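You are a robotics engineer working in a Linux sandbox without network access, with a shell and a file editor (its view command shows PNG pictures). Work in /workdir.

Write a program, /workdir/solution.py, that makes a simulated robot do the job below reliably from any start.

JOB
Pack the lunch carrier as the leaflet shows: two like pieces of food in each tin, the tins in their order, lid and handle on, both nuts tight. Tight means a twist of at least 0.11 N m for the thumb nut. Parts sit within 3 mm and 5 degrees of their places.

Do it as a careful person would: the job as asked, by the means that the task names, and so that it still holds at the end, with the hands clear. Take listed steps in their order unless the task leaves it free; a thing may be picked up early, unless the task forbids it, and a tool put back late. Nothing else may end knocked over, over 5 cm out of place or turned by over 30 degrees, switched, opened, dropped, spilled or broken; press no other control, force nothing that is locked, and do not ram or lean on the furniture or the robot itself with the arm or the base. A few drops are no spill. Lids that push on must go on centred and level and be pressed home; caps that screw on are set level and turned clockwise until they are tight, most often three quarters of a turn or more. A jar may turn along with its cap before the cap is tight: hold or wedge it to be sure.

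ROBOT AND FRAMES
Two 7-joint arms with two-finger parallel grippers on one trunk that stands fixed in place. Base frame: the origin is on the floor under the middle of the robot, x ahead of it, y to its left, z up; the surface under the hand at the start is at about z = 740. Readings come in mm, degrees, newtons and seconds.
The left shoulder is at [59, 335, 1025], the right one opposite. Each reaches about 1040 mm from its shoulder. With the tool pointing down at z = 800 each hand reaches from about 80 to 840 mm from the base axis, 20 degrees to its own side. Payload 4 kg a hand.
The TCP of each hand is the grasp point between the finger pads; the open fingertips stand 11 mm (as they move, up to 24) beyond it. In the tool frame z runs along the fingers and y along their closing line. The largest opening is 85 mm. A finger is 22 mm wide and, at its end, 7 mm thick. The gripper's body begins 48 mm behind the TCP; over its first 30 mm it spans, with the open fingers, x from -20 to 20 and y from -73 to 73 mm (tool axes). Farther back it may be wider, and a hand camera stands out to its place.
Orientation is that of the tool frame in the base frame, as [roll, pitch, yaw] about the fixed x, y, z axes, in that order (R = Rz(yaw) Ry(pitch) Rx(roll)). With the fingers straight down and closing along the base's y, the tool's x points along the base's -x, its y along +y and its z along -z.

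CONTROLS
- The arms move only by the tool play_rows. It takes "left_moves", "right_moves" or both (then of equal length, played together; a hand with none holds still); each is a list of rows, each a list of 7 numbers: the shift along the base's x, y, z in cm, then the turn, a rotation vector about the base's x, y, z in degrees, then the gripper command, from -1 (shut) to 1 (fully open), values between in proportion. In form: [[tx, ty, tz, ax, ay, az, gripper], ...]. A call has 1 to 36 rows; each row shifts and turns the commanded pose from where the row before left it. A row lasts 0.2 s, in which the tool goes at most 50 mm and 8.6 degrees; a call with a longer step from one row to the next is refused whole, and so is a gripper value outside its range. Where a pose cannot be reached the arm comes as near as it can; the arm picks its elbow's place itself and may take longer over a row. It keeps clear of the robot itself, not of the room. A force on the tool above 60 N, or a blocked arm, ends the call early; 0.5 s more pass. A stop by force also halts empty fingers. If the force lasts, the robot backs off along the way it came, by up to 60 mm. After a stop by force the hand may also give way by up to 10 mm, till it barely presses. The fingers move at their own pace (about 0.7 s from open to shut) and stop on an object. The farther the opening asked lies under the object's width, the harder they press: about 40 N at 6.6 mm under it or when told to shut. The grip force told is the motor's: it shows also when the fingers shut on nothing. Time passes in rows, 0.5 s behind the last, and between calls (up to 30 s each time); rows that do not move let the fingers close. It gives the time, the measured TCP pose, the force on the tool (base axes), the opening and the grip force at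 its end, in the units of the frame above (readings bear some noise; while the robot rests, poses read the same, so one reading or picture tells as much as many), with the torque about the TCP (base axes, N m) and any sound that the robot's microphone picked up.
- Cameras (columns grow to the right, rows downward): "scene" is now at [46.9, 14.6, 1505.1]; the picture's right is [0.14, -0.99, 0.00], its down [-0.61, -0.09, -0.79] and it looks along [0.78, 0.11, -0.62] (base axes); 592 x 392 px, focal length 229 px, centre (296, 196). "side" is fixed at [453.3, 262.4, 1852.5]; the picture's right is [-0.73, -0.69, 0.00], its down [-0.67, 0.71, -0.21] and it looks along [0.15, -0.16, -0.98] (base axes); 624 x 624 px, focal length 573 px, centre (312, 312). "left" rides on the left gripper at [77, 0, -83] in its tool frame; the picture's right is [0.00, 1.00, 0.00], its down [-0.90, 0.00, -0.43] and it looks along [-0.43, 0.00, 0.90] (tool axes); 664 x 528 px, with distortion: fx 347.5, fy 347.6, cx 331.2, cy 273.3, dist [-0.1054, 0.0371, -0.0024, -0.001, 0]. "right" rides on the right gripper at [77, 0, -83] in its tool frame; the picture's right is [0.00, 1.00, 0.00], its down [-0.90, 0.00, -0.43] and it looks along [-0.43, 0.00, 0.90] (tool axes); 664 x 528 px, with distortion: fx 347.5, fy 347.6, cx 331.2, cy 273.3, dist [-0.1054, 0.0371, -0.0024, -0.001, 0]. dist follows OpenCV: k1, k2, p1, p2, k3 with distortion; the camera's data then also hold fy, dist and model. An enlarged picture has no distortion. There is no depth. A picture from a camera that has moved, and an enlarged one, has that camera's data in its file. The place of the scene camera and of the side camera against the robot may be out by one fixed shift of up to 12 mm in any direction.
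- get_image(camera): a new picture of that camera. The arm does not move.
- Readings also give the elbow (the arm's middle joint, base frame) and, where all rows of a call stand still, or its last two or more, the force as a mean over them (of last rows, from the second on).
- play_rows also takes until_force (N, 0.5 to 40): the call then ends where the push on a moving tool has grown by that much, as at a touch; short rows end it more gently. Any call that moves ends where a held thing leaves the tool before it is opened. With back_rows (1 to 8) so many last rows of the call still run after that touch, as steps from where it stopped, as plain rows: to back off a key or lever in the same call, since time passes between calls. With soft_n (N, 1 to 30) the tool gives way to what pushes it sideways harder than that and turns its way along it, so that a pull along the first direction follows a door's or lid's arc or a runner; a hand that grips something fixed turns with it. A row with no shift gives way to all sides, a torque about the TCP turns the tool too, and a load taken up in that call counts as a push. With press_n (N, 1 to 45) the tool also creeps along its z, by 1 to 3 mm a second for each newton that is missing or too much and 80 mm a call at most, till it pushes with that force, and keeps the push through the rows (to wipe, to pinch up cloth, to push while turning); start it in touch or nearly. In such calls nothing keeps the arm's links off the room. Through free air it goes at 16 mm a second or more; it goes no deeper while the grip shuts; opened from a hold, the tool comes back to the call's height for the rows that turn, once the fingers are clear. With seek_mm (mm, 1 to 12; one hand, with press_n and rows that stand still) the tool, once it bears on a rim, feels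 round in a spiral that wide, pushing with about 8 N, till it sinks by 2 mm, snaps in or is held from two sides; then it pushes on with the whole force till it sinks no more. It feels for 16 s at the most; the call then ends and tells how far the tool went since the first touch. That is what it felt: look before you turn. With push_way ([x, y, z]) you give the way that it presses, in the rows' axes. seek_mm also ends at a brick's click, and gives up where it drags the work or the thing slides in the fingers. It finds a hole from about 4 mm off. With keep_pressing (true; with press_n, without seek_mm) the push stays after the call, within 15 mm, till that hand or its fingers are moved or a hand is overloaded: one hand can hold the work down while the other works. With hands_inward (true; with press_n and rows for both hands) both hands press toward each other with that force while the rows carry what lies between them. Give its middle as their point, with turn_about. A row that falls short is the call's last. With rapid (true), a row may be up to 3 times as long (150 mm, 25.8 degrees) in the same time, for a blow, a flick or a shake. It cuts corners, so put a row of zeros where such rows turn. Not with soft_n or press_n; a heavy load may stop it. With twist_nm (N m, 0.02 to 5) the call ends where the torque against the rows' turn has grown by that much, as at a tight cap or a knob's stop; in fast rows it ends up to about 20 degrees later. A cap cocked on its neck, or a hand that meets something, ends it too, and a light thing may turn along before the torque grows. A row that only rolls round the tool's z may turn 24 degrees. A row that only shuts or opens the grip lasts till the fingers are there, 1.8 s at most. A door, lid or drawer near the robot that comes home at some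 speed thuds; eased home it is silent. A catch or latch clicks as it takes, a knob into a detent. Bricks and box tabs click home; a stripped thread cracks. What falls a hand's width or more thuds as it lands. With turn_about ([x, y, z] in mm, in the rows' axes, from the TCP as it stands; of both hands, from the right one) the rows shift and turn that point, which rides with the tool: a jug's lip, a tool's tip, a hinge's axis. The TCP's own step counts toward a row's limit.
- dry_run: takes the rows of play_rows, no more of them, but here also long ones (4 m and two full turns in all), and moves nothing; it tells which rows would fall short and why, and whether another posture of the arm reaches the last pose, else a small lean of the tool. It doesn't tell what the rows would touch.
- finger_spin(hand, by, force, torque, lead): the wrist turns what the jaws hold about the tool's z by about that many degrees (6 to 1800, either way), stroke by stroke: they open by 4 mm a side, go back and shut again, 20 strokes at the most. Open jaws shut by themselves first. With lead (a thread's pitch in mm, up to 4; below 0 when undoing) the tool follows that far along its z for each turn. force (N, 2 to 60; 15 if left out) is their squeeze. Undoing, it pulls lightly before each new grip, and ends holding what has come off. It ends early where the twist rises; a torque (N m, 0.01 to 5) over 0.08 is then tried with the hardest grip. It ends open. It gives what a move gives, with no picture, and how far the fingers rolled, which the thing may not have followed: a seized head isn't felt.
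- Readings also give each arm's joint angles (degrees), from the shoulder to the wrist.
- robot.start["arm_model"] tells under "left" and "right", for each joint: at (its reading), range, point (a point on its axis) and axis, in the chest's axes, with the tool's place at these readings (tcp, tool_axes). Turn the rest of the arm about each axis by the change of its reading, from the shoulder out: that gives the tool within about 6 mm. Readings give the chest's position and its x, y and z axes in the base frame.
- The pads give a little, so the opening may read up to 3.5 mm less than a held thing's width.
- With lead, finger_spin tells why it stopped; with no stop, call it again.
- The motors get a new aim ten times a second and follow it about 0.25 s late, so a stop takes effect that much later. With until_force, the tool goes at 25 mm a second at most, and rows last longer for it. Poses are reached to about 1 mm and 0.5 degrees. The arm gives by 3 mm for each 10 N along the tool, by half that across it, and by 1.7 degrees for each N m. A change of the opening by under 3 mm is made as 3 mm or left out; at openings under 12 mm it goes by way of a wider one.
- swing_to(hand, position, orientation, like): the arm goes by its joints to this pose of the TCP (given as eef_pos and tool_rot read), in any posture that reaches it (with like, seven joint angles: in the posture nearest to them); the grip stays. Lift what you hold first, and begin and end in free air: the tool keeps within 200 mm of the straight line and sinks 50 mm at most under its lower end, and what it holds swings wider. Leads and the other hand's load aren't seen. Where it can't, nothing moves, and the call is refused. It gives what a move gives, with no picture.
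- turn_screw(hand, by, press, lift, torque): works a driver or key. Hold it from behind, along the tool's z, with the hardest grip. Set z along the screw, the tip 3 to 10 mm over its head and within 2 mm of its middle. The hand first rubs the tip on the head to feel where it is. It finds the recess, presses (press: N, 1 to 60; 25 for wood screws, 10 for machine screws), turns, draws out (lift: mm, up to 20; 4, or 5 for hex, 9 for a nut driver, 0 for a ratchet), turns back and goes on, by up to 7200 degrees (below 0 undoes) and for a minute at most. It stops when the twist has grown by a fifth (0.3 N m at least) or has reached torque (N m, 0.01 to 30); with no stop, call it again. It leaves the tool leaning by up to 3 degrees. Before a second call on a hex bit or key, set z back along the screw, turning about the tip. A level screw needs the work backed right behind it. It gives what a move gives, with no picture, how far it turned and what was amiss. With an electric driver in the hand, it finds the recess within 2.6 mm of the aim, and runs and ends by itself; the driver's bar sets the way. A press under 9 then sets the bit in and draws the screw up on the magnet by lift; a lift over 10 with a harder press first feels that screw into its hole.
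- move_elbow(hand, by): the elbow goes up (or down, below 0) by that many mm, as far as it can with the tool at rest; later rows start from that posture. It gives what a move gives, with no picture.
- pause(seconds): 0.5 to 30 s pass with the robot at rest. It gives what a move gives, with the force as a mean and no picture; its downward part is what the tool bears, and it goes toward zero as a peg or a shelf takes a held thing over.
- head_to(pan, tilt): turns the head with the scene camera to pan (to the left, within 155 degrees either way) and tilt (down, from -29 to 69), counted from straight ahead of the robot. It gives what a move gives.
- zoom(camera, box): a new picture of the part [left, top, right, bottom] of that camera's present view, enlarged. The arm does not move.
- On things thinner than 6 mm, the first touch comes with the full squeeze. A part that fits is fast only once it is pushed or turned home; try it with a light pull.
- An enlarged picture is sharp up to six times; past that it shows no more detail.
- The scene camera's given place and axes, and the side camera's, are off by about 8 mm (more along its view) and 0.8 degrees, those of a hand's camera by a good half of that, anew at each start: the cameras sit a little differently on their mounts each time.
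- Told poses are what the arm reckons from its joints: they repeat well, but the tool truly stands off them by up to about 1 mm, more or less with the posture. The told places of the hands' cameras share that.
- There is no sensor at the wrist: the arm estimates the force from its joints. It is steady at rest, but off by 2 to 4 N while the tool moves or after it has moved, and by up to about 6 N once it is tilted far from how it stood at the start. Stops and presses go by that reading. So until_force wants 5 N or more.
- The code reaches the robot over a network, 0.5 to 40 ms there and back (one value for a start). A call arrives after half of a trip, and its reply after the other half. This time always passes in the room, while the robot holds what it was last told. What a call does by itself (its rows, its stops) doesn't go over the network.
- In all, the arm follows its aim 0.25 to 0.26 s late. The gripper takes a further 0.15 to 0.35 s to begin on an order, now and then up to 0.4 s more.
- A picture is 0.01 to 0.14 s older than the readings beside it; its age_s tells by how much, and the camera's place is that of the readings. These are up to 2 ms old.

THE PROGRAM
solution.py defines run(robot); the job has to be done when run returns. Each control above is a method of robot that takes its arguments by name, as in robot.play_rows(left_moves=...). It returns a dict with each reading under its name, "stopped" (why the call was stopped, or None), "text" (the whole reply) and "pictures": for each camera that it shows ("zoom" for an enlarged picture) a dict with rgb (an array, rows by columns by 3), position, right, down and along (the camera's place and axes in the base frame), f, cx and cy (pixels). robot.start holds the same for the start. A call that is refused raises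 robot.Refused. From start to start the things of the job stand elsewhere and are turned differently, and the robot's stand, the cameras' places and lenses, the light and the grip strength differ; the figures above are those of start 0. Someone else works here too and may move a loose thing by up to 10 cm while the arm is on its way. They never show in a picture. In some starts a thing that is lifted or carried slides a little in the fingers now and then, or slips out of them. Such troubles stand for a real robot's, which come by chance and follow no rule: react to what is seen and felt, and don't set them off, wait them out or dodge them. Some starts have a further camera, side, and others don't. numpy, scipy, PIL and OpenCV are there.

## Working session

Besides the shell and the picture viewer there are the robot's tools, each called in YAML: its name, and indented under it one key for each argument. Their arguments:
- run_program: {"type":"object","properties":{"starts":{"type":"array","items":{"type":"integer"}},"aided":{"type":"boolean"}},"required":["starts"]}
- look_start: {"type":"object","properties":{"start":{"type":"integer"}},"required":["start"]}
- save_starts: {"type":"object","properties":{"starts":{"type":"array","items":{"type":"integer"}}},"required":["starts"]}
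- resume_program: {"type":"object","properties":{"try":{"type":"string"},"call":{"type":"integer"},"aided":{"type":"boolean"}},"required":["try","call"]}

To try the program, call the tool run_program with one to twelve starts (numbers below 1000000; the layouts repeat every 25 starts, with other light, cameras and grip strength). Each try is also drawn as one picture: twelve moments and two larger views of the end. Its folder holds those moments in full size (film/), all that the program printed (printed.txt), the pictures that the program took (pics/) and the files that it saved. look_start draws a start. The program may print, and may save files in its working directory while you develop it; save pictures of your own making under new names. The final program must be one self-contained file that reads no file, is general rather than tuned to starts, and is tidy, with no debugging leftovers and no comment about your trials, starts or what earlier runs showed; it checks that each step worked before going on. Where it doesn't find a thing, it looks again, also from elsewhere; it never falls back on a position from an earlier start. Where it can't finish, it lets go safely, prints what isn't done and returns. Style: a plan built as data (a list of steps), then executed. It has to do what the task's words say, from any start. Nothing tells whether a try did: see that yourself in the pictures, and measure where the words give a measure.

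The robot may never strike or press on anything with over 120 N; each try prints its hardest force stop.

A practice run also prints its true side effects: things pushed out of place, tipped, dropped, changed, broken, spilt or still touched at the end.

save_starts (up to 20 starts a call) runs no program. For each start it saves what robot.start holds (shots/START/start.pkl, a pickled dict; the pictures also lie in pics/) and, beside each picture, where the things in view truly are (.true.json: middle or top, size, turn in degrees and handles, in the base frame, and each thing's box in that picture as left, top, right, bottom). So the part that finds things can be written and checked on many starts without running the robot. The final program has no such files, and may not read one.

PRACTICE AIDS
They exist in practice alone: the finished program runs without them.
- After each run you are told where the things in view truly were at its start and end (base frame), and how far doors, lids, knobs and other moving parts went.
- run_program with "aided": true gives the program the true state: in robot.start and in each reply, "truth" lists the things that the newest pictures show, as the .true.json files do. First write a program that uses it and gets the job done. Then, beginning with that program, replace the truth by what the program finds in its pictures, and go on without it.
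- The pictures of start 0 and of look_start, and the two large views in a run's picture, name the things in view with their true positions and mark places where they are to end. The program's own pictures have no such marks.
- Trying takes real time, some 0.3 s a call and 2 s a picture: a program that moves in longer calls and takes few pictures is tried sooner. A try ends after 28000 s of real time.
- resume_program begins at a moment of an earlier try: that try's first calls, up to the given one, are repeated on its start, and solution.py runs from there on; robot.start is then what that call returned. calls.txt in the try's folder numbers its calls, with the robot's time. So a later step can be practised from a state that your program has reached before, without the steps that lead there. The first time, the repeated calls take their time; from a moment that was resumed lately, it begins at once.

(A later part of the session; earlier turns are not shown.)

```bash
cd /workdir && cat src/p4* src/p5*
```

```text
# ---------------------------------------------------------------------------------- arms

SHOULDERS = {"left": np.array([60, 330, 1025]), "right": np.array([60, -330, 1025])}
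WRIST_TO_TCP = 309.5
ARM_TUCK, ARM_REACH = 300, 720  # how near to the shoulder the wrist may come, and how far it goes
TWIST_SPAN = 143
EASY_POSTURE = [0, 25, 0, 85, 0, 70, 0]
FULL_OPENING = 85
STILL = np.zeros(6)
TRAVEL_HEIGHT = TABLE + 260
NOMINAL_MOUNT = pose((77, 0, -82)) @ pose(turn=(0, -25.5, 0)) @ spin(90)


def fingertip(gap):
    """How far the fingers reach beyond the TCP at this opening."""
    return 24.3 - 13.3 * (gap / FULL_OPENING) ** 2.3


def gripper_boxes(gap):
    """The hand as boxes (low corner, high corner) in the tool frame; the fingers come first."""
    face, tip = gap / 2, fingertip(gap)
    finger = np.array([[(-11, face, tip - 38), (11, face + 7.5, tip)],
                       [(-8, face + 7, tip - 32), (8, face + 14, tip - 7)],
                       [(-13, face, tip - 60), (13, face + 21, tip - 32)],
                       [(-19.5, face + 8, -55), (19.5, face + 32.5, tip - 42)]])
    body = [[(-20, -max(face + 31, 58), -80), (20, max(face + 31, 58), -48)],
            [(-42, -42, -330), (42, 42, -78)],
            [(55, -22, -110), (100, 22, -66)],
            [(-62, -45, -170), (80, 45, -98)]]
    return np.vstack([finger, np.sort(finger * (1, -1, 1), axis=1), body])


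def box_corners(box):
    return np.stack(np.meshgrid(*box.T), -1).reshape(-1, 3)


def clearance(tools, gap, obstacles):
    """For each tool pose, the least distance from the hand to the balls (x, y, z, radius)."""
    points = carried(inv(tools), obstacles[:, :3])
    least = np.full(len(tools), np.inf)
    for low, high in gripper_boxes(gap):
        outside = np.maximum(np.maximum(low - points, points - high), 0)
        least = np.minimum(least, np.min(norm(outside, axis=-1) - obstacles[:, 3], axis=-1))
    return least


def lean_and_yaw(tool):
    """A tool's orientation as a yaw about the vertical, followed by a lean away from it."""
    axis = np.cross((0, 0, -1), tool[..., :3, 2])
    lean = axis / (norm(axis, axis=-1, keepdims=True) + 1e-12) * tilt_of(tool)[..., None]
    return lean, bearing(-(pose(turn=-lean) @ tool)[..., :3, 0])


class Link:
    """The robot and its newest readings."""

    def __init__(self, robot):
        self.robot, self.readings = robot, robot.start

    def call(self, control, **arguments):
        try:
            reply = getattr(self.robot, control)(**arguments)
        except self.robot.Refused as refusal:
            raise Trouble(f"{control} was refused: {refusal}") from refusal
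        if "left_eef_pos" in reply:
            self.readings = reply
        return reply


class Arm:
    """One arm with its gripper and camera."""

    def __init__(self, link, side):
        self.link, self.side = link, side
        self.shoulder = SHOULDERS[side]
        self.mount = NOMINAL_MOUNT
        self.opening = FULL_OPENING
        self.is_parked = False
        self.load = None    # the thing that it holds
        self.grip = None    # the tool's pose in that thing's frame, as last measured
        self.anchor = None  # the same, as it was taken or after it last slid
        self.sureness = 0   # how well the newest picture bore that pose out

    def reading(self, name):
        return self.link.readings[f"{self.side}_{name}"]

    @property
    def tool(self):
        turn = Rotation.from_euler("xyz", self.reading("tool_rot"), degrees=True)
        return pose(self.reading("eef_pos"), turn.as_rotvec(degrees=True))

    @property
    def gap(self):
        return self.reading("finger_gap")

    def is_at(self, tool):
        miss = inv(self.tool) @ tool
        return norm(place_of(miss)) < 5 and norm(turn_of(miss)) < 3

    def to_wrist(self, tools):
        return place_of(tools) - WRIST_TO_TCP * tools[..., :3, 2] - self.shoulder

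    def overreach(self, tools):
        distance = norm(self.to_wrist(tools), axis=-1)
        return np.maximum(distance - ARM_REACH, ARM_TUCK - distance)

    def twist(self, tools):
        """The hand's yaw against the arm's own direction; the last joint bounds it."""
        return (lean_and_yaw(tools)[1] - bearing(self.to_wrist(tools))) % 360

    def within_reach(self, tools):
        """The poses, moved level toward the shoulder or away from it as far as they have to be."""
        wrist = self.to_wrist(tools)
        near, far = (np.sqrt(np.maximum(reach ** 2 - wrist[..., 2] ** 2, 0))
                     / norm(wrist[..., :2], axis=-1) for reach in (ARM_TUCK, ARM_REACH))
        return pose((np.clip(1, near, far) - 1)[..., None] * wrist * (1, 1, 0)) @ tools

    def play(self, rows, **options):
        """Plays rows of (shift, turn) and tells why they were cut short, if they were."""
        grip = 2 * self.opening / FULL_OPENING - 1
        rows = [[*(float(mm) / 10 for mm in row[:3]), *map(float, row[3:]), grip] for row in rows]
        for first in range(0, len(rows), 36):
            reply = self.link.call("play_rows", **{f"{self.side}_moves": rows[first:first + 36]},
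                                   **options)
            if reply["stopped"]:
                return reply["stopped"]
        return None

    def rows(self, targets, step, turn):
        """Rows along straight lines, turning the way round that the last joint allows."""
        rows = []
        for start, end in zip((self.tool, *targets), targets):
            (lean, yaw), (end_lean, end_yaw) = lean_and_yaw(start), lean_and_yaw(end)
            swing = end_yaw - yaw
            swing += 360 * round((self.twist(end) - self.twist(start) - swing) / 360)
            shift = place_of(end) - place_of(start)
            count = int(max(norm(shift) / step, np.hypot(swing, norm(end_lean - lean)) / turn)) + 1
            share = np.linspace(0, 1, count + 1)
            path = pose(turn=lean + np.outer(share, end_lean - lean)) @ spin(yaw + swing * share)
            rows += [[*shift / count, *change] for change in turn_of(path[1:] @ inv(path[:-1]))]
        return rows

    def move(self, *targets, step=45, turn=7.5):
        """Goes through free air from pose to pose."""
        for poses in (targets, targets[-1:]):
            stopped = self.play([*self.rows(poses, step, turn), STILL])
            if stopped:
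                raise Trouble(f"the {self.side} arm {stopped}")
            if self.is_at(targets[-1]):
                return
        raise Trouble(f"the {self.side} arm fell short")

    def ladder(self, tool, height):
        """Poses from this one up to a height, as straight as the arm's reach allows."""
        top = max(height - tool[2, 3], 0)
        rises = [rise for rise in (45, 120) if rise < top - 20] + [top]
        return [self.within_reach(raised(tool, rise)) for rise in rises]

    def rise(self):
        if self.tool[2, 3] < TRAVEL_HEIGHT - 5:
            self.move(*self.ladder(self.tool, TRAVEL_HEIGHT))

    def travel(self, target, height=TRAVEL_HEIGHT):
        """Goes up, across at this height and down to a pose."""
        up, down = self.ladder(self.tool, height), self.ladder(target, height)[::-1]
        self.move(*up, up[-1], down[0], *down, target)

    def feel(self, *targets, force, step=4):
        """Goes slowly from pose to pose and tells whether it met something on the way."""
        return bool(self.play(self.rows(targets, step, 2), until_force=force))

    def set_jaws(self, opening):
        self.opening = opening
        self.play([STILL, STILL])

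    def squeeze(self, opening):
        """Shuts the fingers to this opening and lets them settle; returns their mean force."""
        self.set_jaws(opening)
        forces = []
        for _ in range(3):
            self.play([STILL])
            forces.append(self.reading("finger_force"))
        return np.mean(forces)

    def swing(self, target):
        """Goes to a pose by the joints, into the arm's easiest posture."""
        angles = Rotation.from_matrix(target[:3, :3]).as_euler("xyz", degrees=True)
        self.link.call("swing_to", hand=self.side, position=place_of(target).tolist(),
                       orientation=angles.tolist(), like=EASY_POSTURE)

    def snap(self):
        """A picture with its tool pose; the picture's axes tell that more finely."""
        picture = self.link.call("get_image", camera=self.side)["pictures"][self.side]
        axes = np.transpose([picture["right"], picture["down"], picture["along"]])
        turn = Rotation.from_matrix(axes @ NOMINAL_MOUNT[:3, :3].T).as_rotvec(degrees=True)
        return picture, pose(self.reading("eef_pos"), turn), self.gap

    def view(self, snapshot=None):
        picture, tool, gap = snapshot or self.snap()
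        fingers = [carried(tool, box_corners(box)) for box in gripper_boxes(gap)[:-3]]
        return View(picture, tool @ self.mount, tool).cover(fingers)

    def calibrate(self, snapshots):
        """Finds how the camera sits on the hand from pictures of the open and shut fingers."""
        middle = [box_corners(np.array([(-25, -22, -45), (25, 22, 40)]))]
        outside = [middle[0] + (0, 46 * side, 0) for side in SIDES]
        views = [View(picture, NOMINAL_MOUNT, None).cover(middle if gap > 40 else outside)
                 for picture, _, gap in snapshots]
        frame = best_of(pads_shape, views, grid(*[np.arange(-9, 9.1, 1.5)] * 3), 1.2)
        frame, quality = fit(pads_shape, views, frame, (9, 9, 9, 1, 1, 1), (1.5, 1, 0.7, 0.5, 0.5))
        if quality < 0.4:
            raise Trouble(f"the {self.side} camera does not show its fingers clearly")
        self.mount = inv(frame) @ NOMINAL_MOUNT


# ---------------------------------------------------------------------------------- parts

FIXED = 1e-3
SURE = 0.55
WORKSPACE = (400, 1000, -470, 800)


@dataclass(frozen=True)
class Jaws:
    """The openings with which a part is handled."""
    opening: float  # on the way in
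    squeeze: float  # asked for to hold it
    width: float    # read while it is held
    release: float  # to let it go
    is_soft: bool = False  # it is held so lightly that the force does not tell of it


@dataclass(frozen=True)
class Fall:
    """How a sort of part may lie after a fall, and how it is taken then."""
    shapes: dict    # for each turn about its x axis at which it may rest
    profile: list   # its half width along y and the height of that, from the base up
    waist: float    # the height at which it is taken
    jaws: dict      # for each of its axes (0 for x, 2 for z) along which the fingers may close

    def depth(self, frames):
        """How far its lowest point is under its waist."""
        radii, heights = np.transpose(self.profile)
        up = frames[..., 2, 2, None]
        return np.max(radii * np.sqrt(np.abs(1 - up * up)) + (self.waist - heights) * up, axis=-1)

    def rest(self, tilt):
        """Its pose when it rests at this tilt with its waist over the origin."""
        turn = pose(turn=(tilt, 0, 0))
        return raised(turn, self.depth(turn)) @ pose((0, 0, -self.waist))


@dataclass(frozen=True, eq=False)
class Kind:
    """How a sort of part looks and how it is taken."""
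    name: str
    shape: Callable
    solids: list                  # upright cylinders: x, y, radius, bottom, top
    ring: tuple                   # a circle to find it by: radius, height, distance from the middle
    probe: np.ndarray = None      # points whose colour tells it from other things
    looks_right: Callable = None  # of that colour's red, green and blue
    is_round: bool = False
    grips: np.ndarray = None      # tool poses in the part's frame
    play: tuple = None            # how far it may lie off that grip, along and about its axes
    jaws: Jaws = None
    fall: Fall = None

    @property
    def symmetries(self):
        return spin(np.arange(0, 360, 15 if self.is_round else 180))

    @property
    def height(self):
        return max(top for *_, top in self.solids)

    @property
    def radius(self):
        return max(np.hypot(x, y) + radius for x, y, radius, *_ in self.solids)

    @property
    def standing(self):
        """How far a pose of it on a floor may be out; a small thing does not show its height."""
        return 5, 5, 1 if self.height > 28 else FIXED, FIXED, FIXED, FIXED if self.is_round else 5

    def headings(self, tilt):
        """The yaws that have to be tried for it when it rests at this tilt."""
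        if not self.is_round:
            return np.arange(0, 360, 5)
        return np.arange(0, 360 if tilt % 180 else 1, 15)

    def slips(self, tool, grip):
        """The poses in which it may lie if it has slid or swung between the pads."""
        x, _, z, _, pitch, _ = self.play
        along = np.arange(-4, 5) * x
        swings = grid(z=np.arange(-4, 8) * z, pitch=np.arange(-6, 7) * pitch)
        swings = (pose((0, 0, 12)) @ swings @ pose((0, 0, -12)))[:, None]
        if self is TIN:  # sliding along its round wall turns it
            return (tool @ swings @ inv(grip) @ spin(along)).reshape(-1, 4, 4)
        frames = (tool @ grid(along) @ swings @ inv(grip)).reshape(-1, 1, 4, 4)
        if self is HANDLE:  # it rolls on its round bar
            bar = pose((0, 0, BAR_HEIGHT))
            frames = frames @ bar @ grid(roll=np.arange(-12, 13, 2)) @ inv(bar)
        return frames.reshape(-1, 4, 4)


def grips_at(point, depth, tilts, yaws=(0,), rolls=(0,), rise=0):
    """Tool poses with this point `depth` beyond the TCP; `rise` is mm for each degree of tilt."""
    return np.array([raised(pointing(point, yaw, tilt), rise * abs(tilt))
                     @ pose(turn=(roll, 0, 0)) @ pose((0, 0, -depth))
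                     for yaw, tilt, roll in product(yaws, tilts, rolls)])


def spot(height, radius):
    return arc((0, 0, height), radius, 16)[:, :3]


def food(name, profile, tilts, jaws, greenness):
    """A kind of food; `greenness` is its range on a scale from brown over pale to leaf green."""
    def looks_right(red, green, blue):
        return greenness[0] < green / red - red / 900 < greenness[1] and blue < 0.97 * green

    shape = food_shape(profile)
    return Kind(name, shape, [(0, 0, 21.5, 0, 16), (0, 0, 14, 0, profile[-1][1])],
                (FOOD_RADIUS, 9, 0), spot(16, 10), looks_right, is_round=True,
                grips=grips_at((0, 0, 3), 22, (0, 6, 12), rise=0.12),
                play=(FIXED, FIXED, 1, FIXED, FIXED, FIXED), jaws=jaws,
                fall=Fall(dict.fromkeys(tilts, shape), profile, 9, {0: jaws}))


TIN_EARS = [(x * side, 0, 10, EAR_UNDERSIDE, EAR_TOP) for x in (65, 75) for side in SIDES]
HANDLE_FEET = [(x * side, 0, 15, 0, HANDLE_FOOT) for x in (45, 60, 73) for side in SIDES]
FRAME_RODS = [(ROD_X * side, 0, *size) for side in SIDES
              for size in ((14, 0, FRAME_TOP), (3, 0, ROD_TOP))]
HANDLE_JAWS, NUT_JAWS = Jaws(50, 0, 18.7, 45), Jaws(42, 18, 24, 33)

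FRAME = Kind("frame", frame_shape, [(0, 0, 63, 0, FRAME_TOP), *FRAME_RODS], (62.5, 6, 0),
             spot(FRAME_TOP, 40), lambda red, green, blue: blue > 0.55 * red)
< truncated lines 338-356 >
...    fall=Fall({0: nut_shape, 90: nut_side_shape, 180: nut_base_shape},
                     [(7.5, 0), (11.7, NUT_COLLAR), (11.7, NUT_HEIGHT)], 10,
                     {0: NUT_JAWS, 2: Jaws(36, 12, 15.5, 30)}))
VINE_LEAF = food("vine leaf", [(12, 0), (19, 2), (21.1, 8), (21.1, 13), (19.8, 16.5), (12, 21)],
                 (0, 30, 90), Jaws(56, 39.7, 39.7, 50, is_soft=True), greenness=(0.79, 2))
KIBBEH = food("kibbeh", [(19.5, 0), (21.1, 6), (20.6, 12), (17, 19.5), (7, 26)],
              (0, 30, 75, 105, 145, 180), Jaws(56, 38, 40.8, 50), greenness=(0, 0.53))
BISCUIT = food("biscuit", [(20.2, 0), (20.9, 4.5), (20.2, 11), (16, 18), (6, 22)],
               (0, 30, 75, 105, 180), Jaws(56, 39.6, 42, 50), greenness=(0.53, 0.79))
FOODS = (VINE_LEAF, KIBBEH, BISCUIT)
TIN_COLOURS = ("red", "yellow", "green")  # by the share of green in their enamel


def looks_like(kind, views, frame):
    return kind.probe is None or kind.looks_right(*colour_at(views, frame, kind.probe))


def showing(views, middle, radius):
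    """The views that show a fair part of this circle."""
    return [view for view in views if view.shows(view.project(middle + spot(0, radius))).mean() > 0.3]


def locate(kind, views, region, height, count):
    """The agreement and pose of each thing of this kind that stands at this height."""
    radius, level, offset = kind.ring
    sightings = []
    for middle in find_outlines(views, region, height + level, arc(0, radius, 720))[:count]:
        near = showing(views, middle, radius)
        if not near or any(apart(pose(middle), other) < offset + 5 for _, other in sightings):
            continue
        guess = pose(middle - (0, 0, level))
        if not kind.is_round:
            turns = guess @ spin(np.arange(0, 360 if offset else 180, 2)) @ pose((-offset, 0, 0))
            merits = [agreement(kind.shape, near, some, 1.5)
                      for some in np.split(turns, len(turns) // 15)]
            guess = turns[np.argmax(np.concatenate(merits))]
        frame, quality = fit(kind.shape, near, guess, kind.standing)
        if quality > SURE and looks_like(kind, near, frame):
            sightings.append((quality, frame))
    return sightings


def try_rest(kind, views, tilt, foot):
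    """The merit and pose of a fallen thing that is taken to rest at this tilt near this point."""
    fall, yaws = kind.fall, kind.headings(tilt)
    shape = posed(fall.shapes[tilt], fall.rest(tilt))
    frames = (pose(foot) @ spin(yaws))[:, None] @ grid(*[np.arange(-5, 6, 2.5)] * 2)
    merits = [agreement(shape, views, some, 1.2) for some in frames]
    frame, quality = fit(shape, views, frames.reshape(-1, 4, 4)[np.argmax(merits)],
                         (4, 4, FIXED, FIXED, FIXED, 10 if len(yaws) > 1 else FIXED))
    if not kind.is_round:  # a long thing may lean on another
        frame, quality = fit(shape, views, frame, (4, 4, 4, 6, 6, 4), (4, *COARSE))
        return quality - 0.1, frame @ fall.rest(tilt)
    afloat, _ = fit(shape, views, frame, (4, 4, 4, FIXED, FIXED, FIXED), FINE)
    quality -= min(0.02 * (afloat[2, 3] - frame[2, 3]) ** 2, 0.15) + 0.04 * (tilt % 180 > 0)
    frame = frame @ fall.rest(tilt)
    return quality * kind.looks_right(*colour_at(views, frame, spot(fall.waist, 6))), frame


def ranked(sightings):
    """The poses of these (merit, pose) pairs, the best first."""
    return [frame for _, frame in sorted(sightings, key=lambda sighting: -sighting[0])]


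def enamel_green(views, frame):
    """The share of green against red in a tin's outer wall."""
    colours = []
    for view in views:
        eye, wall = view.eye(frame), arc((0, 0, 22), 60, 60)
        sight = (eye - wall[:, :3]) / norm(eye - wall[:, :3], axis=1, keepdims=True)
        facing = np.sum(sight * wall[:, 6:9], axis=1) > 0.25
        if facing.any():
            colours += list(view.colours(carried(frame, wall[facing, :3])))
    red, green, _ = np.median(colours, axis=0) + 1 if colours else (np.nan,) * 3
    return green / red


def platter_outline(views):
    """Points round the rim of the largest blue thing on the table, or None."""
    points = ground_plan(WORKSPACE, TABLE + PLATTER_RIM - 2, 3)
    votes = 0
    for view in views:
        pixels = view.project(points)
        red, _, blue = np.moveaxis(sample(view.rgb, pixels).astype(int), -1, 0)
        votes = votes + view.shows(pixels) * np.where(blue > 1.1 * red + 5, 1, -1)
    count, labels, sizes, _ = cv2.connectedComponentsWithStats(np.uint8(votes > 0))
    if count < 2:
        return None
    blue = points[labels == 1 + np.argmax(sizes[1:, cv2.CC_STAT_AREA])]
    corners = cv2.boxPoints(cv2.minAreaRect(np.float32(blue[:, :2])))
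    rim = np.vstack([np.linspace(a, b, 30) for a, b in zip(corners, np.roll(corners, 1, 0))])
    return np.c_[rim, np.full(len(rim), TABLE + PLATTER_RIM)]


def is_within(outline, points):
    """Whether the points lie inside the outline's convex hull in the ground plan."""
    return Delaunay(outline[:, :2]).find_simplex(points[..., :2]) >= 0


@dataclass(eq=False)
class Thing:
    name: str
    kind: Kind
    frame: np.ndarray = None
    is_lost: bool = False
    losses: int = 0    # how often it was missed from the hand
    misses: int = 0    # how often it did not go in
    placings: int = 0  # how often it has been let go on the carrier
    wound: float = 0   # how far a nut has been turned on its rod

    def balls(self):
        """Its upper outlines and thin rods as balls (x, y, z, radius)."""
        balls = []
        for x, y, radius, bottom, top in self.kind.solids:
            if radius < 4:
                balls += [(x, y, z, radius) for z in np.arange(top - 2, bottom, -7)]
            else:
                outline = arc((x, y, top), radius, int(0.6 * radius) + 4)
                balls += [(*point, 0) for point in outline[:, :3]]
        balls = np.array(balls)
        return np.c_[carried(self.frame, balls[:, :3]), balls[:, 3]]

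    def hulls(self):
        return [carried(self.frame, np.vstack([spot(z, radius * 1.03) + (x, y, 0) for z in levels]))
                for x, y, radius, *levels in self.kind.solids]

    def covers(self, frame):
        """Whether it stands where this pose is."""
        x, y, z = place_of(inv(self.frame) @ frame)
        return -30 < z < 3 and any(np.hypot(x - cx, y - cy) < radius
                                   for cx, cy, radius, *_ in self.kind.solids)


class Bench:
    """What is known of the things on the table and of what is packed."""

    def __init__(self):
        self.carrier = Thing("frame", FRAME)
        self.parts = [*[Thing(f"{colour} tin", TIN) for colour in TIN_COLOURS],
                      *[Thing(kind.name, kind) for kind in (LID, HANDLE, NUT, NUT, *FOODS, *FOODS)]]
        self.seats = {}  # for each packed part, its pose on the carrier
        self.platter = None
        self.extent = None  # points on all that stood on the table at first

    @property
    def loose(self):
        return [thing for thing in self.parts if thing not in self.seats]

    def packed(self, *kinds):
        return [thing for thing in self.seats if thing.kind in kinds]

    def others(self, but=()):
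        return [thing for thing in (self.carrier, *self.parts)
                if thing not in but and thing.frame is not None and not thing.is_lost]

    def obstacles(self, but=()):
        return np.vstack([np.c_[self.platter, np.zeros(len(self.platter))],
                          *[thing.balls() for thing in self.others(but)]])

    def top(self):
        """The height of the carrier with all that is packed."""
        return max(thing.frame[2, 3] + thing.kind.height for thing in (self.carrier, *self.seats))

    def floor_under(self, frame):
        """The height at which a loose thing rests here."""
        for top in self.packed(TIN, LID)[-1:]:
            if apart(frame, top.frame) < TIN_RADIUS - 5:
                return top.frame[2, 3] + (TIN_FLOOR if top.kind is TIN else LID_FACE)
        return TABLE + PLATTER_FLOOR * is_within(self.platter, place_of(frame))

    def is_in_tin(self, thing):
        return thing.kind in FOODS and self.floor_under(thing.frame) > TABLE + PLATTER_FLOOR

    def floors(self):
        """The heights at which loose things may rest, from the highest down."""
        return sorted({TABLE, TABLE + PLATTER_FLOOR, self.floor_under(self.carrier.frame)})[::-1]

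    def note(self, thing, frame):
        """Notes where a thing is; the carrier's ends keep their names and its contents follow."""
        if thing is self.carrier and thing.frame is not None:
            frame = levelled(frame, np.clip(frame[2, 3], TABLE - 1, TABLE + 1))
            frame = frame @ spin(180 * (abs(wrap(yaw_of(frame) - yaw_of(thing.frame))) > 90))
            for part, seat in self.seats.items():
                part.frame = frame @ seat
        thing.frame, thing.is_lost = frame, False

    def search(self, things, views, region, count):
        """The poses of what looks like these like things and is not known as something else."""
        kind = self.carrier_kind() if things == [self.carrier] else things[0].kind
        known = [thing for thing in self.others(things) if kind.name != "carrier"
                 or thing not in self.seats]
        floors = self.floors() if kind in (NUT, *FOODS) else [TABLE]
        return ranked((quality, frame) for floor in floors
                      for quality, frame in locate(kind, views, region, floor, count)
                      if (len(floors) == 1 or self.floor_under(frame) == floor)
                      and not any(thing.covers(frame) for thing in known))

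    def rummage(self, thing, views, region):
        """The poses in which a thing may lie after a fall, the likeliest first."""
        kind, others, sightings = thing.kind, self.others([thing]), []
        for floor in self.floors():
            if floor == TABLE + PLATTER_FLOOR:
                for view, other in product(views, others):
                    view.cover(other.hulls())
            for tilt, shape in kind.fall.shapes.items():
                edges = posed(shape, kind.fall.rest(tilt))(np.array([0, 0, 400]))
                level = np.median(edges[:, 2])
                places = find_outlines(views, region, floor + level, edges, kind.headings(tilt), 3)
                feet = [foot for foot in places[:60] - (0, 0, level)
                        if self.floor_under(pose(foot)) == floor
                        and showing(views, foot + (0, 0, level), kind.radius)
                        and not any(other.covers(pose(foot)) for other in others)]
                sightings += [try_rest(kind, showing(views, foot + (0, 0, level), kind.radius),
                                       tilt, foot) for foot in feet[:4]]
        return ranked((merit - 0.0004 * apart(frame, thing.frame), frame)
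                      for merit, frame in sightings if merit > 0.42)

    def take_stock(self, views):
        """Finds all that stands loose in pictures of the whole table; tells what it misses."""
        self.platter = platter_outline(views)
        if self.platter is None:
            return ["platter"]
        missing = []
        standing = self.loose + [self.carrier] * (not self.seats)
        for kind, count in ((FRAME, 5), (TIN, 6), (LID, 6), (HANDLE, 30), (NUT, 14),
                            *[(food, 12) for food in FOODS]):
            things = [thing for thing in standing if thing.kind is kind]
            frames = self.search(things, views, WORKSPACE, count)[:len(things)] if things else []
            if kind is TIN:
                greens = [enamel_green(views, frame) for frame in frames]
                frames = [frames[k] for k in np.argsort(greens) if np.isfinite(greens[k])]
            if len(frames) == len(things):
                for thing, frame in zip(things, frames):
                    self.note(thing, frame)
            elif kind is FRAME:
                return [kind.name]
            else:
                missing.append(kind.name)
        self.extent = self.obstacles()
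        return missing

    def confirm(self, thing, views):
        """Measures a thing where it should be; tells whether it is there."""
        kind = self.carrier_kind() if thing is self.carrier else thing.kind
        frame, quality = settle(kind.shape, views, thing.frame, kind.standing)
        if quality > SURE:
            self.note(thing, frame)
            return True
        return False

    def follow(self, thing, views, span=140):
        """Finds a thing where it should be or where it has been moved; tells whether it could."""
        if not thing.is_lost and self.confirm(thing, views):
            return True
        x, y, _ = place_of(thing.frame)
        region = np.r_[np.clip((x - span, x + span), *WORKSPACE[:2]),
                       np.clip((y - span, y + span), *WORKSPACE[2:])]
        frames = (self.rummage(thing, views, region) if thing.is_lost and thing.kind.fall
                  else self.search([thing], views, region, 12 + span // 30))
        if frames:
            self.note(thing, frames[0])
        return bool(frames)

    def carrier_kind(self):
        """How the carrier looks from above with what is packed so far."""
        layers = self.packed(TIN, LID)
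        if not layers:
            return FRAME
        shown = layers[-1:] + self.packed(HANDLE)
        levels = [self.seats[thing][2, 3] for thing in shown]
        stack = [(0, 0, TIN_RADIUS, 0, levels[0] + shown[0].kind.ring[1])]
        tall = [(x, y, radius, self.seats[thing][2, 3] + bottom, self.seats[thing][2, 3] + top)
                for thing in self.packed(HANDLE) for x, y, radius, bottom, top in HANDLE_GRIP]
        nuts = [(*self.seats[nut][:2, 3], 12.5, stack[0][4], self.seats[nut][2, 3] + NUT_HEIGHT)
                for nut in self.packed(NUT)]

        def shape(eye):
            top, *handle = (posed(thing.kind.shape, self.seats[thing])(eye) for thing in shown)
            rods = self.rods_shape(eye)
            if shown[-1].kind is LID:
                rods = np.vstack([rods, posed(ears_shape, self.seats[layers[-2]])(eye)])
            rods = unhidden(rods, eye, stack)
            under = np.vstack([unhidden(np.vstack([top, rods]), eye, tall), *handle])
            tops = [posed(nut_shape, self.seats[nut])(eye) for nut in self.packed(NUT)]
            return np.vstack([unhidden(under, eye, nuts), *[unhidden(t, eye, tall) for t in tops]])

        radius, level, _ = shown[0].kind.ring
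        return Kind("carrier", shape, FRAME.solids, (radius, levels[0] + level, 0))

    def rods_shape(self, eye, tip_weight=1):
        """The rods above all that is threaded on them."""
        levels = [self.seats[thing][2, 3] + (EAR_TOP if thing.kind is TIN else HANDLE_FOOT)
                  for thing in self.packed(TIN, HANDLE)]
        bottom = max([60, *levels]) + 2
        return np.vstack([rod_shape(eye, side, bottom, tip_weight) for side in SIDES])
```

```bash
cd /workdir && cat src/p6*
```

```text
# ---------------------------------------------------------------------------------- planning

TIN_LEANS = grid(roll=(0, -5, 5, -10, 10, -14, 14))
FOOD_LEANS = np.array([raised(pose(turn=turn), -0.35 * norm(turn)) for turn in
                       [(0, 0, 0), *spot(0, 5)[::2], *spot(0, 10)]])
TURNING_TILTS = (-45, -35, -25, -12, 0, 15, 30, 45, 55, 62, 70)


def leaning(tools, leans, depth):
    """Each tool pose with each lean about the point that lies `depth` beyond its TCP."""
    pivot = pose((0, 0, depth))
    return (tools[:, None] @ pivot @ leans @ inv(pivot)).reshape(-1, 4, 4)


def strain(arm, tools, gap, obstacles, rise):
    """How awkward it is to come down to each tool pose, straight over the last `rise` mm.

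    It is infinite where the arm does not reach or the hand would touch something.
    """
    over = np.maximum(arm.overreach(tools), arm.overreach(raised(tools, rise)))
    twist = np.abs(arm.twist(tools) - 180)
    able = (over < 0) & (twist < TWIST_SPAN)
    room = np.zeros(len(tools))
    if able.any():
        near = obstacles[norm(obstacles[:, :2] - place_of(tools)[:, :2].mean(0), axis=1) < 330]
        near = np.vstack([near, (0, 0, 0, 0)])
        room[able] = np.min([clearance(arm.within_reach(raised(tools[able], height)), gap, near)
                             for height in (0, 60, 120)], axis=0)
    backward = np.maximum(-tools[:, 2, 0], 0)
    cost = (0.1 * np.maximum(over + 30, 0) + 0.4 * np.maximum(over + 12, 0)
            + 0.1 * np.maximum(twist - 100, 0) + 0.005 * twist
            + 0.8 * np.maximum(12 - room, 0) + 0.2 * tilt_of(tools) + 20 * backward)
    return np.where(able & (room > 1), cost, np.inf)


def stances_in_tin(bench, point, gap):
    """For each way to turn the fingers in a tin, the cost and pose that leave them most room."""
    middle = place_of(inv(bench.carrier.frame) @ pose(point))
    turns = spin(np.add.outer((90, 270), np.arange(-30, 31, 6)).ravel())
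    shifts = grid(np.arange(-6, 7, 3), np.arange(-6, 7, 2))
    stances = pose(middle) @ turns[:, None] @ shifts
    fingers = np.vstack([box_corners(box) for box in gripper_boxes(gap)[[0, 1, 4, 5]]])
    corners = carried(stances, fingers)[..., :2]
    room = np.minimum(TIN_INSIDE - norm(corners, axis=-1),
                      np.sign(middle[1]) * corners[..., 1] - DIVIDER_FACE).min(axis=-1)
    room = np.minimum(room, gap / 2 - FOOD_RADIUS - np.abs(shifts[:, 1, 3]))
    costs = 10 * np.maximum(3 - room, 0) + 0.3 * norm(place_of(shifts), axis=-1)
    best = np.arange(len(turns)), np.argmin(costs, axis=1)
    return costs[best], bench.carrier.frame @ stances[best]


def way_in(arm, bench, thing, grip):
    """The cost and tool pose of the best way to take a thing with this grip."""
    kind, but, penalty = thing.kind, [thing], 0
    tools = levelled(thing.frame) @ kind.symmetries @ grip
    if kind is TIN:
        tools = leaning(tools, TIN_LEANS, 10)
        lift = place_of(tools @ inv(grip))[:, 2] - thing.frame[2, 3]
        penalty = np.where(lift > -0.1, 0.8 * lift, np.inf)
    elif bench.is_in_tin(thing):
        penalty, stances = stances_in_tin(bench, place_of(thing.frame), kind.jaws.opening)
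        tools, but = stances @ grip, [thing, *bench.seats]
    costs = penalty + strain(arm, tools, kind.jaws.opening, bench.obstacles(but), 45)
    return costs.min(), tools[np.argmin(costs)]


def way_down(arm, bench, thing, grip, goal):
    """The cost and tool pose of the best way to set a thing that is held so at its goal."""
    kind, but, rise = thing.kind, [thing], 40
    if kind in FOODS:
        tools = leaning(goal @ spin([90, 270]) @ grip, FOOD_LEANS, 24)
        but = [thing, *bench.seats]
    else:
        tools = goal @ kind.symmetries @ grip
    if kind is TIN:
        rise = TABLE + ROD_TOP - goal[2, 3]
    costs = strain(arm, tools, kind.jaws.release, bench.obstacles(but), rise)
    return costs.min(), tools[np.argmin(costs)]


def choose_grasp(arms, bench, thing, goal):
    """The cost, arm, grip and tool pose that suit both taking the thing and setting it down."""
    options = []
    for arm, grip in product(arms, thing.kind.grips):
        cost, tool = way_in(arm, bench, thing, grip)
        if np.isfinite(cost):
            cost += way_down(arm, bench, thing, grip, goal)[0] + 2 * arm.is_parked
        options.append((cost, arm, grip, tool))
    return min(options, key=lambda option: option[0])


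def slide_path(start, end, count):
    """Level poses from one carrier pose to another, or to each of many, the short way round."""
    share = np.linspace(0, 1, count).reshape(-1, *[1] * (end.ndim - 2))
    turn = wrap(yaw_of(end) - yaw_of(start), 180)
    places = place_of(start) + share[..., None] * (place_of(end) - place_of(start)) * (1, 1, 0)
    return pose(places) @ spin(yaw_of(start) + share * turn)


def room_for(kind, frames, points):
    """For each pose of a part, its distance from the nearest of these points in the ground plan."""
    plan = np.array(kind.solids)[:, :3]
    middles = carried(frames, plan * (1, 1, 0))[..., :2]
    return np.min(cKDTree(points[:, :2]).query(middles)[0] - plan[:, 2], axis=-1)


def is_in_the_way(nuts, start, spots):
    """Whether each nut would be swept by the carrier's slide or crowded by it afterward."""
    path = slide_path(start, spots, 12)
    return np.array([(room_for(FRAME, path, place_of(nut)[None]).min(axis=0) < 32)
                     | (room_for(FRAME, spots, place_of(nut)[None]) < 60) for nut in nuts])


def work_spot(bench, turner, helper):
    """Where the carrier is best packed: both arms reach it, and `turner` can turn both nuts."""
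    here = levelled(bench.carrier.frame)
    places = ground_plan((450, 800, -100, 480), here[2, 3], 12).reshape(-1, 3)
    across = bearing(places - turner.shoulder) + 90
    spots = np.vstack([here[None], *[pose(places) @ spin(across + more) for more in (-8, 0, 8)]])
    nuts = [thing for thing in bench.loose if thing.kind is NUT]
    fixed = bench.obstacles(but=[bench.carrier, *bench.seats, *nuts])
    path = slide_path(here, spots, 12)
    room = room_for(FRAME, path, fixed)
    over = np.max([turner.overreach(pointing(place_of(spots @ pose((ROD_X * side, 0, 215))), 0))
                   for side in SIDES], axis=0)
    skew = np.abs(wrap(yaw_of(spots) - bearing(place_of(spots) - turner.shoulder) - 90, 180))
    stretch = norm((place_of(spots) - helper.shoulder)[:, :2], axis=1)
    on_table = is_within(bench.extent, carried(spots, spot(0, 63))).all(axis=1)
    cost = (0.03 * apart(spots, here) + 0.3 * skew + 0.3 * np.maximum(over + 25, 0)
            + 0.25 * np.maximum(stretch - 690, 0) + 0.5 * np.maximum(50 - room[-1], 0)
            + 0.7 * np.maximum(25 - room.min(axis=0), 0) + 5 * (np.arange(len(spots)) > 0)
            + 3 * is_in_the_way([nut.frame for nut in nuts], here, spots).sum(axis=0))
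    able = (over < 0) & (skew < 18) & on_table & (room.min(axis=0) >= min(8, room[0, 0] - 1))
    if not able.any():
        raise Trouble("there is no free place for the carrier within reach")
    return spots[np.argmin(np.where(able, cost, np.inf))]


def free_places(bench, thing):
    """The poses at which a thing can stand on the table with room for a hand."""
    kind, obstacles = thing.kind, bench.obstacles(but=[thing])
    places = ground_plan(WORKSPACE, TABLE, 15).reshape(-1, 3)
    places = pose(places[(cKDTree(obstacles[:, :2]).query(places[:, :2])[0] > 65)
                         & is_within(bench.extent, places[:, None] + spot(0, 30)).all(axis=1)
                         & ~is_within(bench.platter, places)])
    places = (places[:, None] @ spin([0] if kind.is_round else range(0, 180, 15))).reshape(-1, 4, 4)
    places = places[room_for(kind, places, obstacles) > 12]
    if not len(places):
        raise Trouble(f"there is no free place for the {thing.name}")
    return places


def handy_places(bench, thing, arm):
    """The free places for a thing, those that are handiest for this arm first."""
    places = free_places(bench, thing)
    return places[np.argsort(apart(places, pose(arm.shoulder * (1, 0.6, 1) + (480, 0, 0))))]


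def place_aside(bench, nut, spot_for_carrier, turner):
    """A free place for a nut that is in the carrier's way."""
    places = free_places(bench, nut)
    over = turner.overreach(pointing(place_of(raised(places, 80)), 0))
    cost = (apart(places, nut.frame) + 3 * np.maximum(over + 20, 0)
            + 3 * np.maximum(170 - apart(places, spot_for_carrier), 0)
            + 1000 * is_in_the_way(places, bench.carrier.frame, spot_for_carrier))
    return places[np.argmin(cost)]


def headroom(tools, jaws):
    """For each tool pose, the height under which the hand does not reach."""
    corners = np.vstack([box_corners(box) for gap in (jaws.opening, jaws.width)
                         for box in gripper_boxes(gap)])
    return carried(tools, corners)[..., 2].min(axis=-1) - 1.5


def ways_to_lift(arm, bench, thing, axis):
    """The cost and tool pose of each way to take a fallen thing along this axis of it."""
    fall, floor = thing.kind.fall, bench.floor_under(thing.frame)
    jaws, line = fall.jaws[axis], thing.frame[:3, axis]
    waist = place_of(thing.frame @ pose((0, 0, fall.waist)))
    yaws = np.arange(0, 360, 15 if thing.kind.is_round and axis == 0 else 180)
    penalty, stances = 0, pose(waist) @ spin(bearing(line) + 90 + yaws)
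    tilts, but = TURNING_TILTS, [thing]
    if bench.is_in_tin(thing):
        penalty, stances = stances_in_tin(bench, waist, jaws.opening)
        tilts, but = [0], [thing, *bench.seats]
    for tilt in tilts:
        tools = stances @ grips_at((0, 0, 0), fingertip(jaws.width) - 7, [tilt])
        lift = max(floor - headroom(tools[0], jaws), 0)
        tools = raised(tools, lift)
        along = np.abs(tools[:, :3, 1] @ thing.frame[:3, 2])
        skew = 90 * (along if axis == 0 else np.sqrt(np.abs(1 - along ** 2)))
        costs = penalty + strain(arm, tools, jaws.opening, bench.obstacles(but), 40) + skew + lift
        yield from ((cost, tool) for cost, tool, amiss in zip(costs, tools, skew)
                    if np.isfinite(cost) and amiss < 36 and lift < 10)


def ways_to_drop(arm, bench, thing, jaws):
    """For each tilt of the hand, the cost and tool pose of the best way to put a thing down."""
    places = handy_places(bench, thing, arm)
    places = places[np.unique(np.geomspace(1, len(places), 60).astype(int)) - 1]
    places = (places[:, None] @ thing.kind.symmetries[::1 + thing.kind.is_round]).reshape(-1, 4, 4)
    distance = 0.03 * apart(places, places[0])
    for tilt in TURNING_TILTS:
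        tools = places @ grips_at((0, 0, thing.kind.fall.waist), fingertip(jaws.width) - 7,
                                  [tilt], [90])
        tools = raised(tools, max(TABLE - headroom(tools[0], jaws), 0))
        costs = distance + strain(arm, tools, jaws.opening, bench.obstacles([thing]), 40)
        yield costs.min(), tools[np.argmin(costs)]


def choose_turn(arms, bench, thing, dice):
    """The arm, jaws and tool poses to take a fallen thing and leave it as upright as can be."""
    fall, options = thing.kind.fall, []
    for arm, (axis, jaws) in product(arms, fall.jaws.items()):
        for (cost, pick), (more, put) in product(ways_to_lift(arm, bench, thing, axis),
                                                 ways_to_drop(arm, bench, thing, jaws)):
            rest = put @ inv(pick) @ thing.frame
            bottom = (rest @ pose((0, 0, fall.waist)))[2, 3] - fall.depth(rest)
            drop = max(bottom - headroom(put, jaws), 0)
            cost += more + max(slant_of(rest) - 6, 0) + 2 * drop + dice.uniform(0, 6)
            cost += 0 if thing.kind.is_round else 300 * abs(rest[2, 0])
            options.append((cost, arm, jaws, pick, raised(put, TABLE + drop - bottom)))
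    cost, *choice = min(options, key=lambda option: option[0], default=[np.inf])
    if not np.isfinite(cost):
        raise Trouble(f"no hand can turn the {thing.name} up")
    return choice


def slide_tools(arm, bench, tool, target):
    """The tool poses that draw the carrier toward its target, as far as the arm can go."""
    path = slide_path(bench.carrier.frame, target, 25)
    tools = path @ inv(path[0]) @ tool
    others = bench.obstacles(but=[bench.carrier, *bench.seats])
    able = ((arm.overreach(raised(tools, 45)) < 0) & (np.abs(arm.twist(tools) - 180) < TWIST_SPAN)
            & (clearance(tools, TIN.jaws.release, others) > 5))
    return tools[:np.argmin(np.append(able, False))]


def choose_slide(arms, bench, tin, target):
    """The cost, arm, grip and tool pose for drawing the carrier along by a tin's wall."""
    options = []
    for arm, grip in product(arms, TIN.grips):
        tool = levelled(tin.frame) @ grip
        count = len(slide_tools(arm, bench, tool, target))
        cost = strain(arm, tool[None], TIN.jaws.opening, bench.obstacles(but=[tin]), 45)[0]
        cost += 1.6 * (25 - count) + 2 * arm.is_parked
        options.append((cost if count > 1 else np.inf, arm, grip, tool))
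    return min(options, key=lambda option: option[0])


def overlook(arm, tool, point, height):
    """The hand turned as `tool`, at this height, with the point well in its camera's view."""
    sight, offset = tool[:3, :3] @ (-0.3, 0, 1), tool[:3, :3] @ place_of(NOMINAL_MOUNT)
    eye = point + sight * (height + offset[2] - point[2]) / sight[2]
    return arm.within_reach(pose(eye - offset - place_of(tool)) @ tool)


def vantage(arm, view, tool, needed, wanted, enough):
    """A pose level with `tool` from which a share of these points shows past what `view` covers."""
    tools = arm.within_reach(grid(*[np.arange(-135, 136, 15)] * 2) @ tool)
    merit = -0.0012 * apart(tools, tool)
    for points, weight in ((needed, 1), (wanted, 0.5)):
        margins = np.vstack([points + shift for shift in spot(0, 8)[::4]])
        shown = view.shows(view.project(carried(view.tool @ inv(tools), margins)))
        merit += weight * np.minimum(shown.mean(axis=1), enough)
    return tools[np.argmax(merit)]
```

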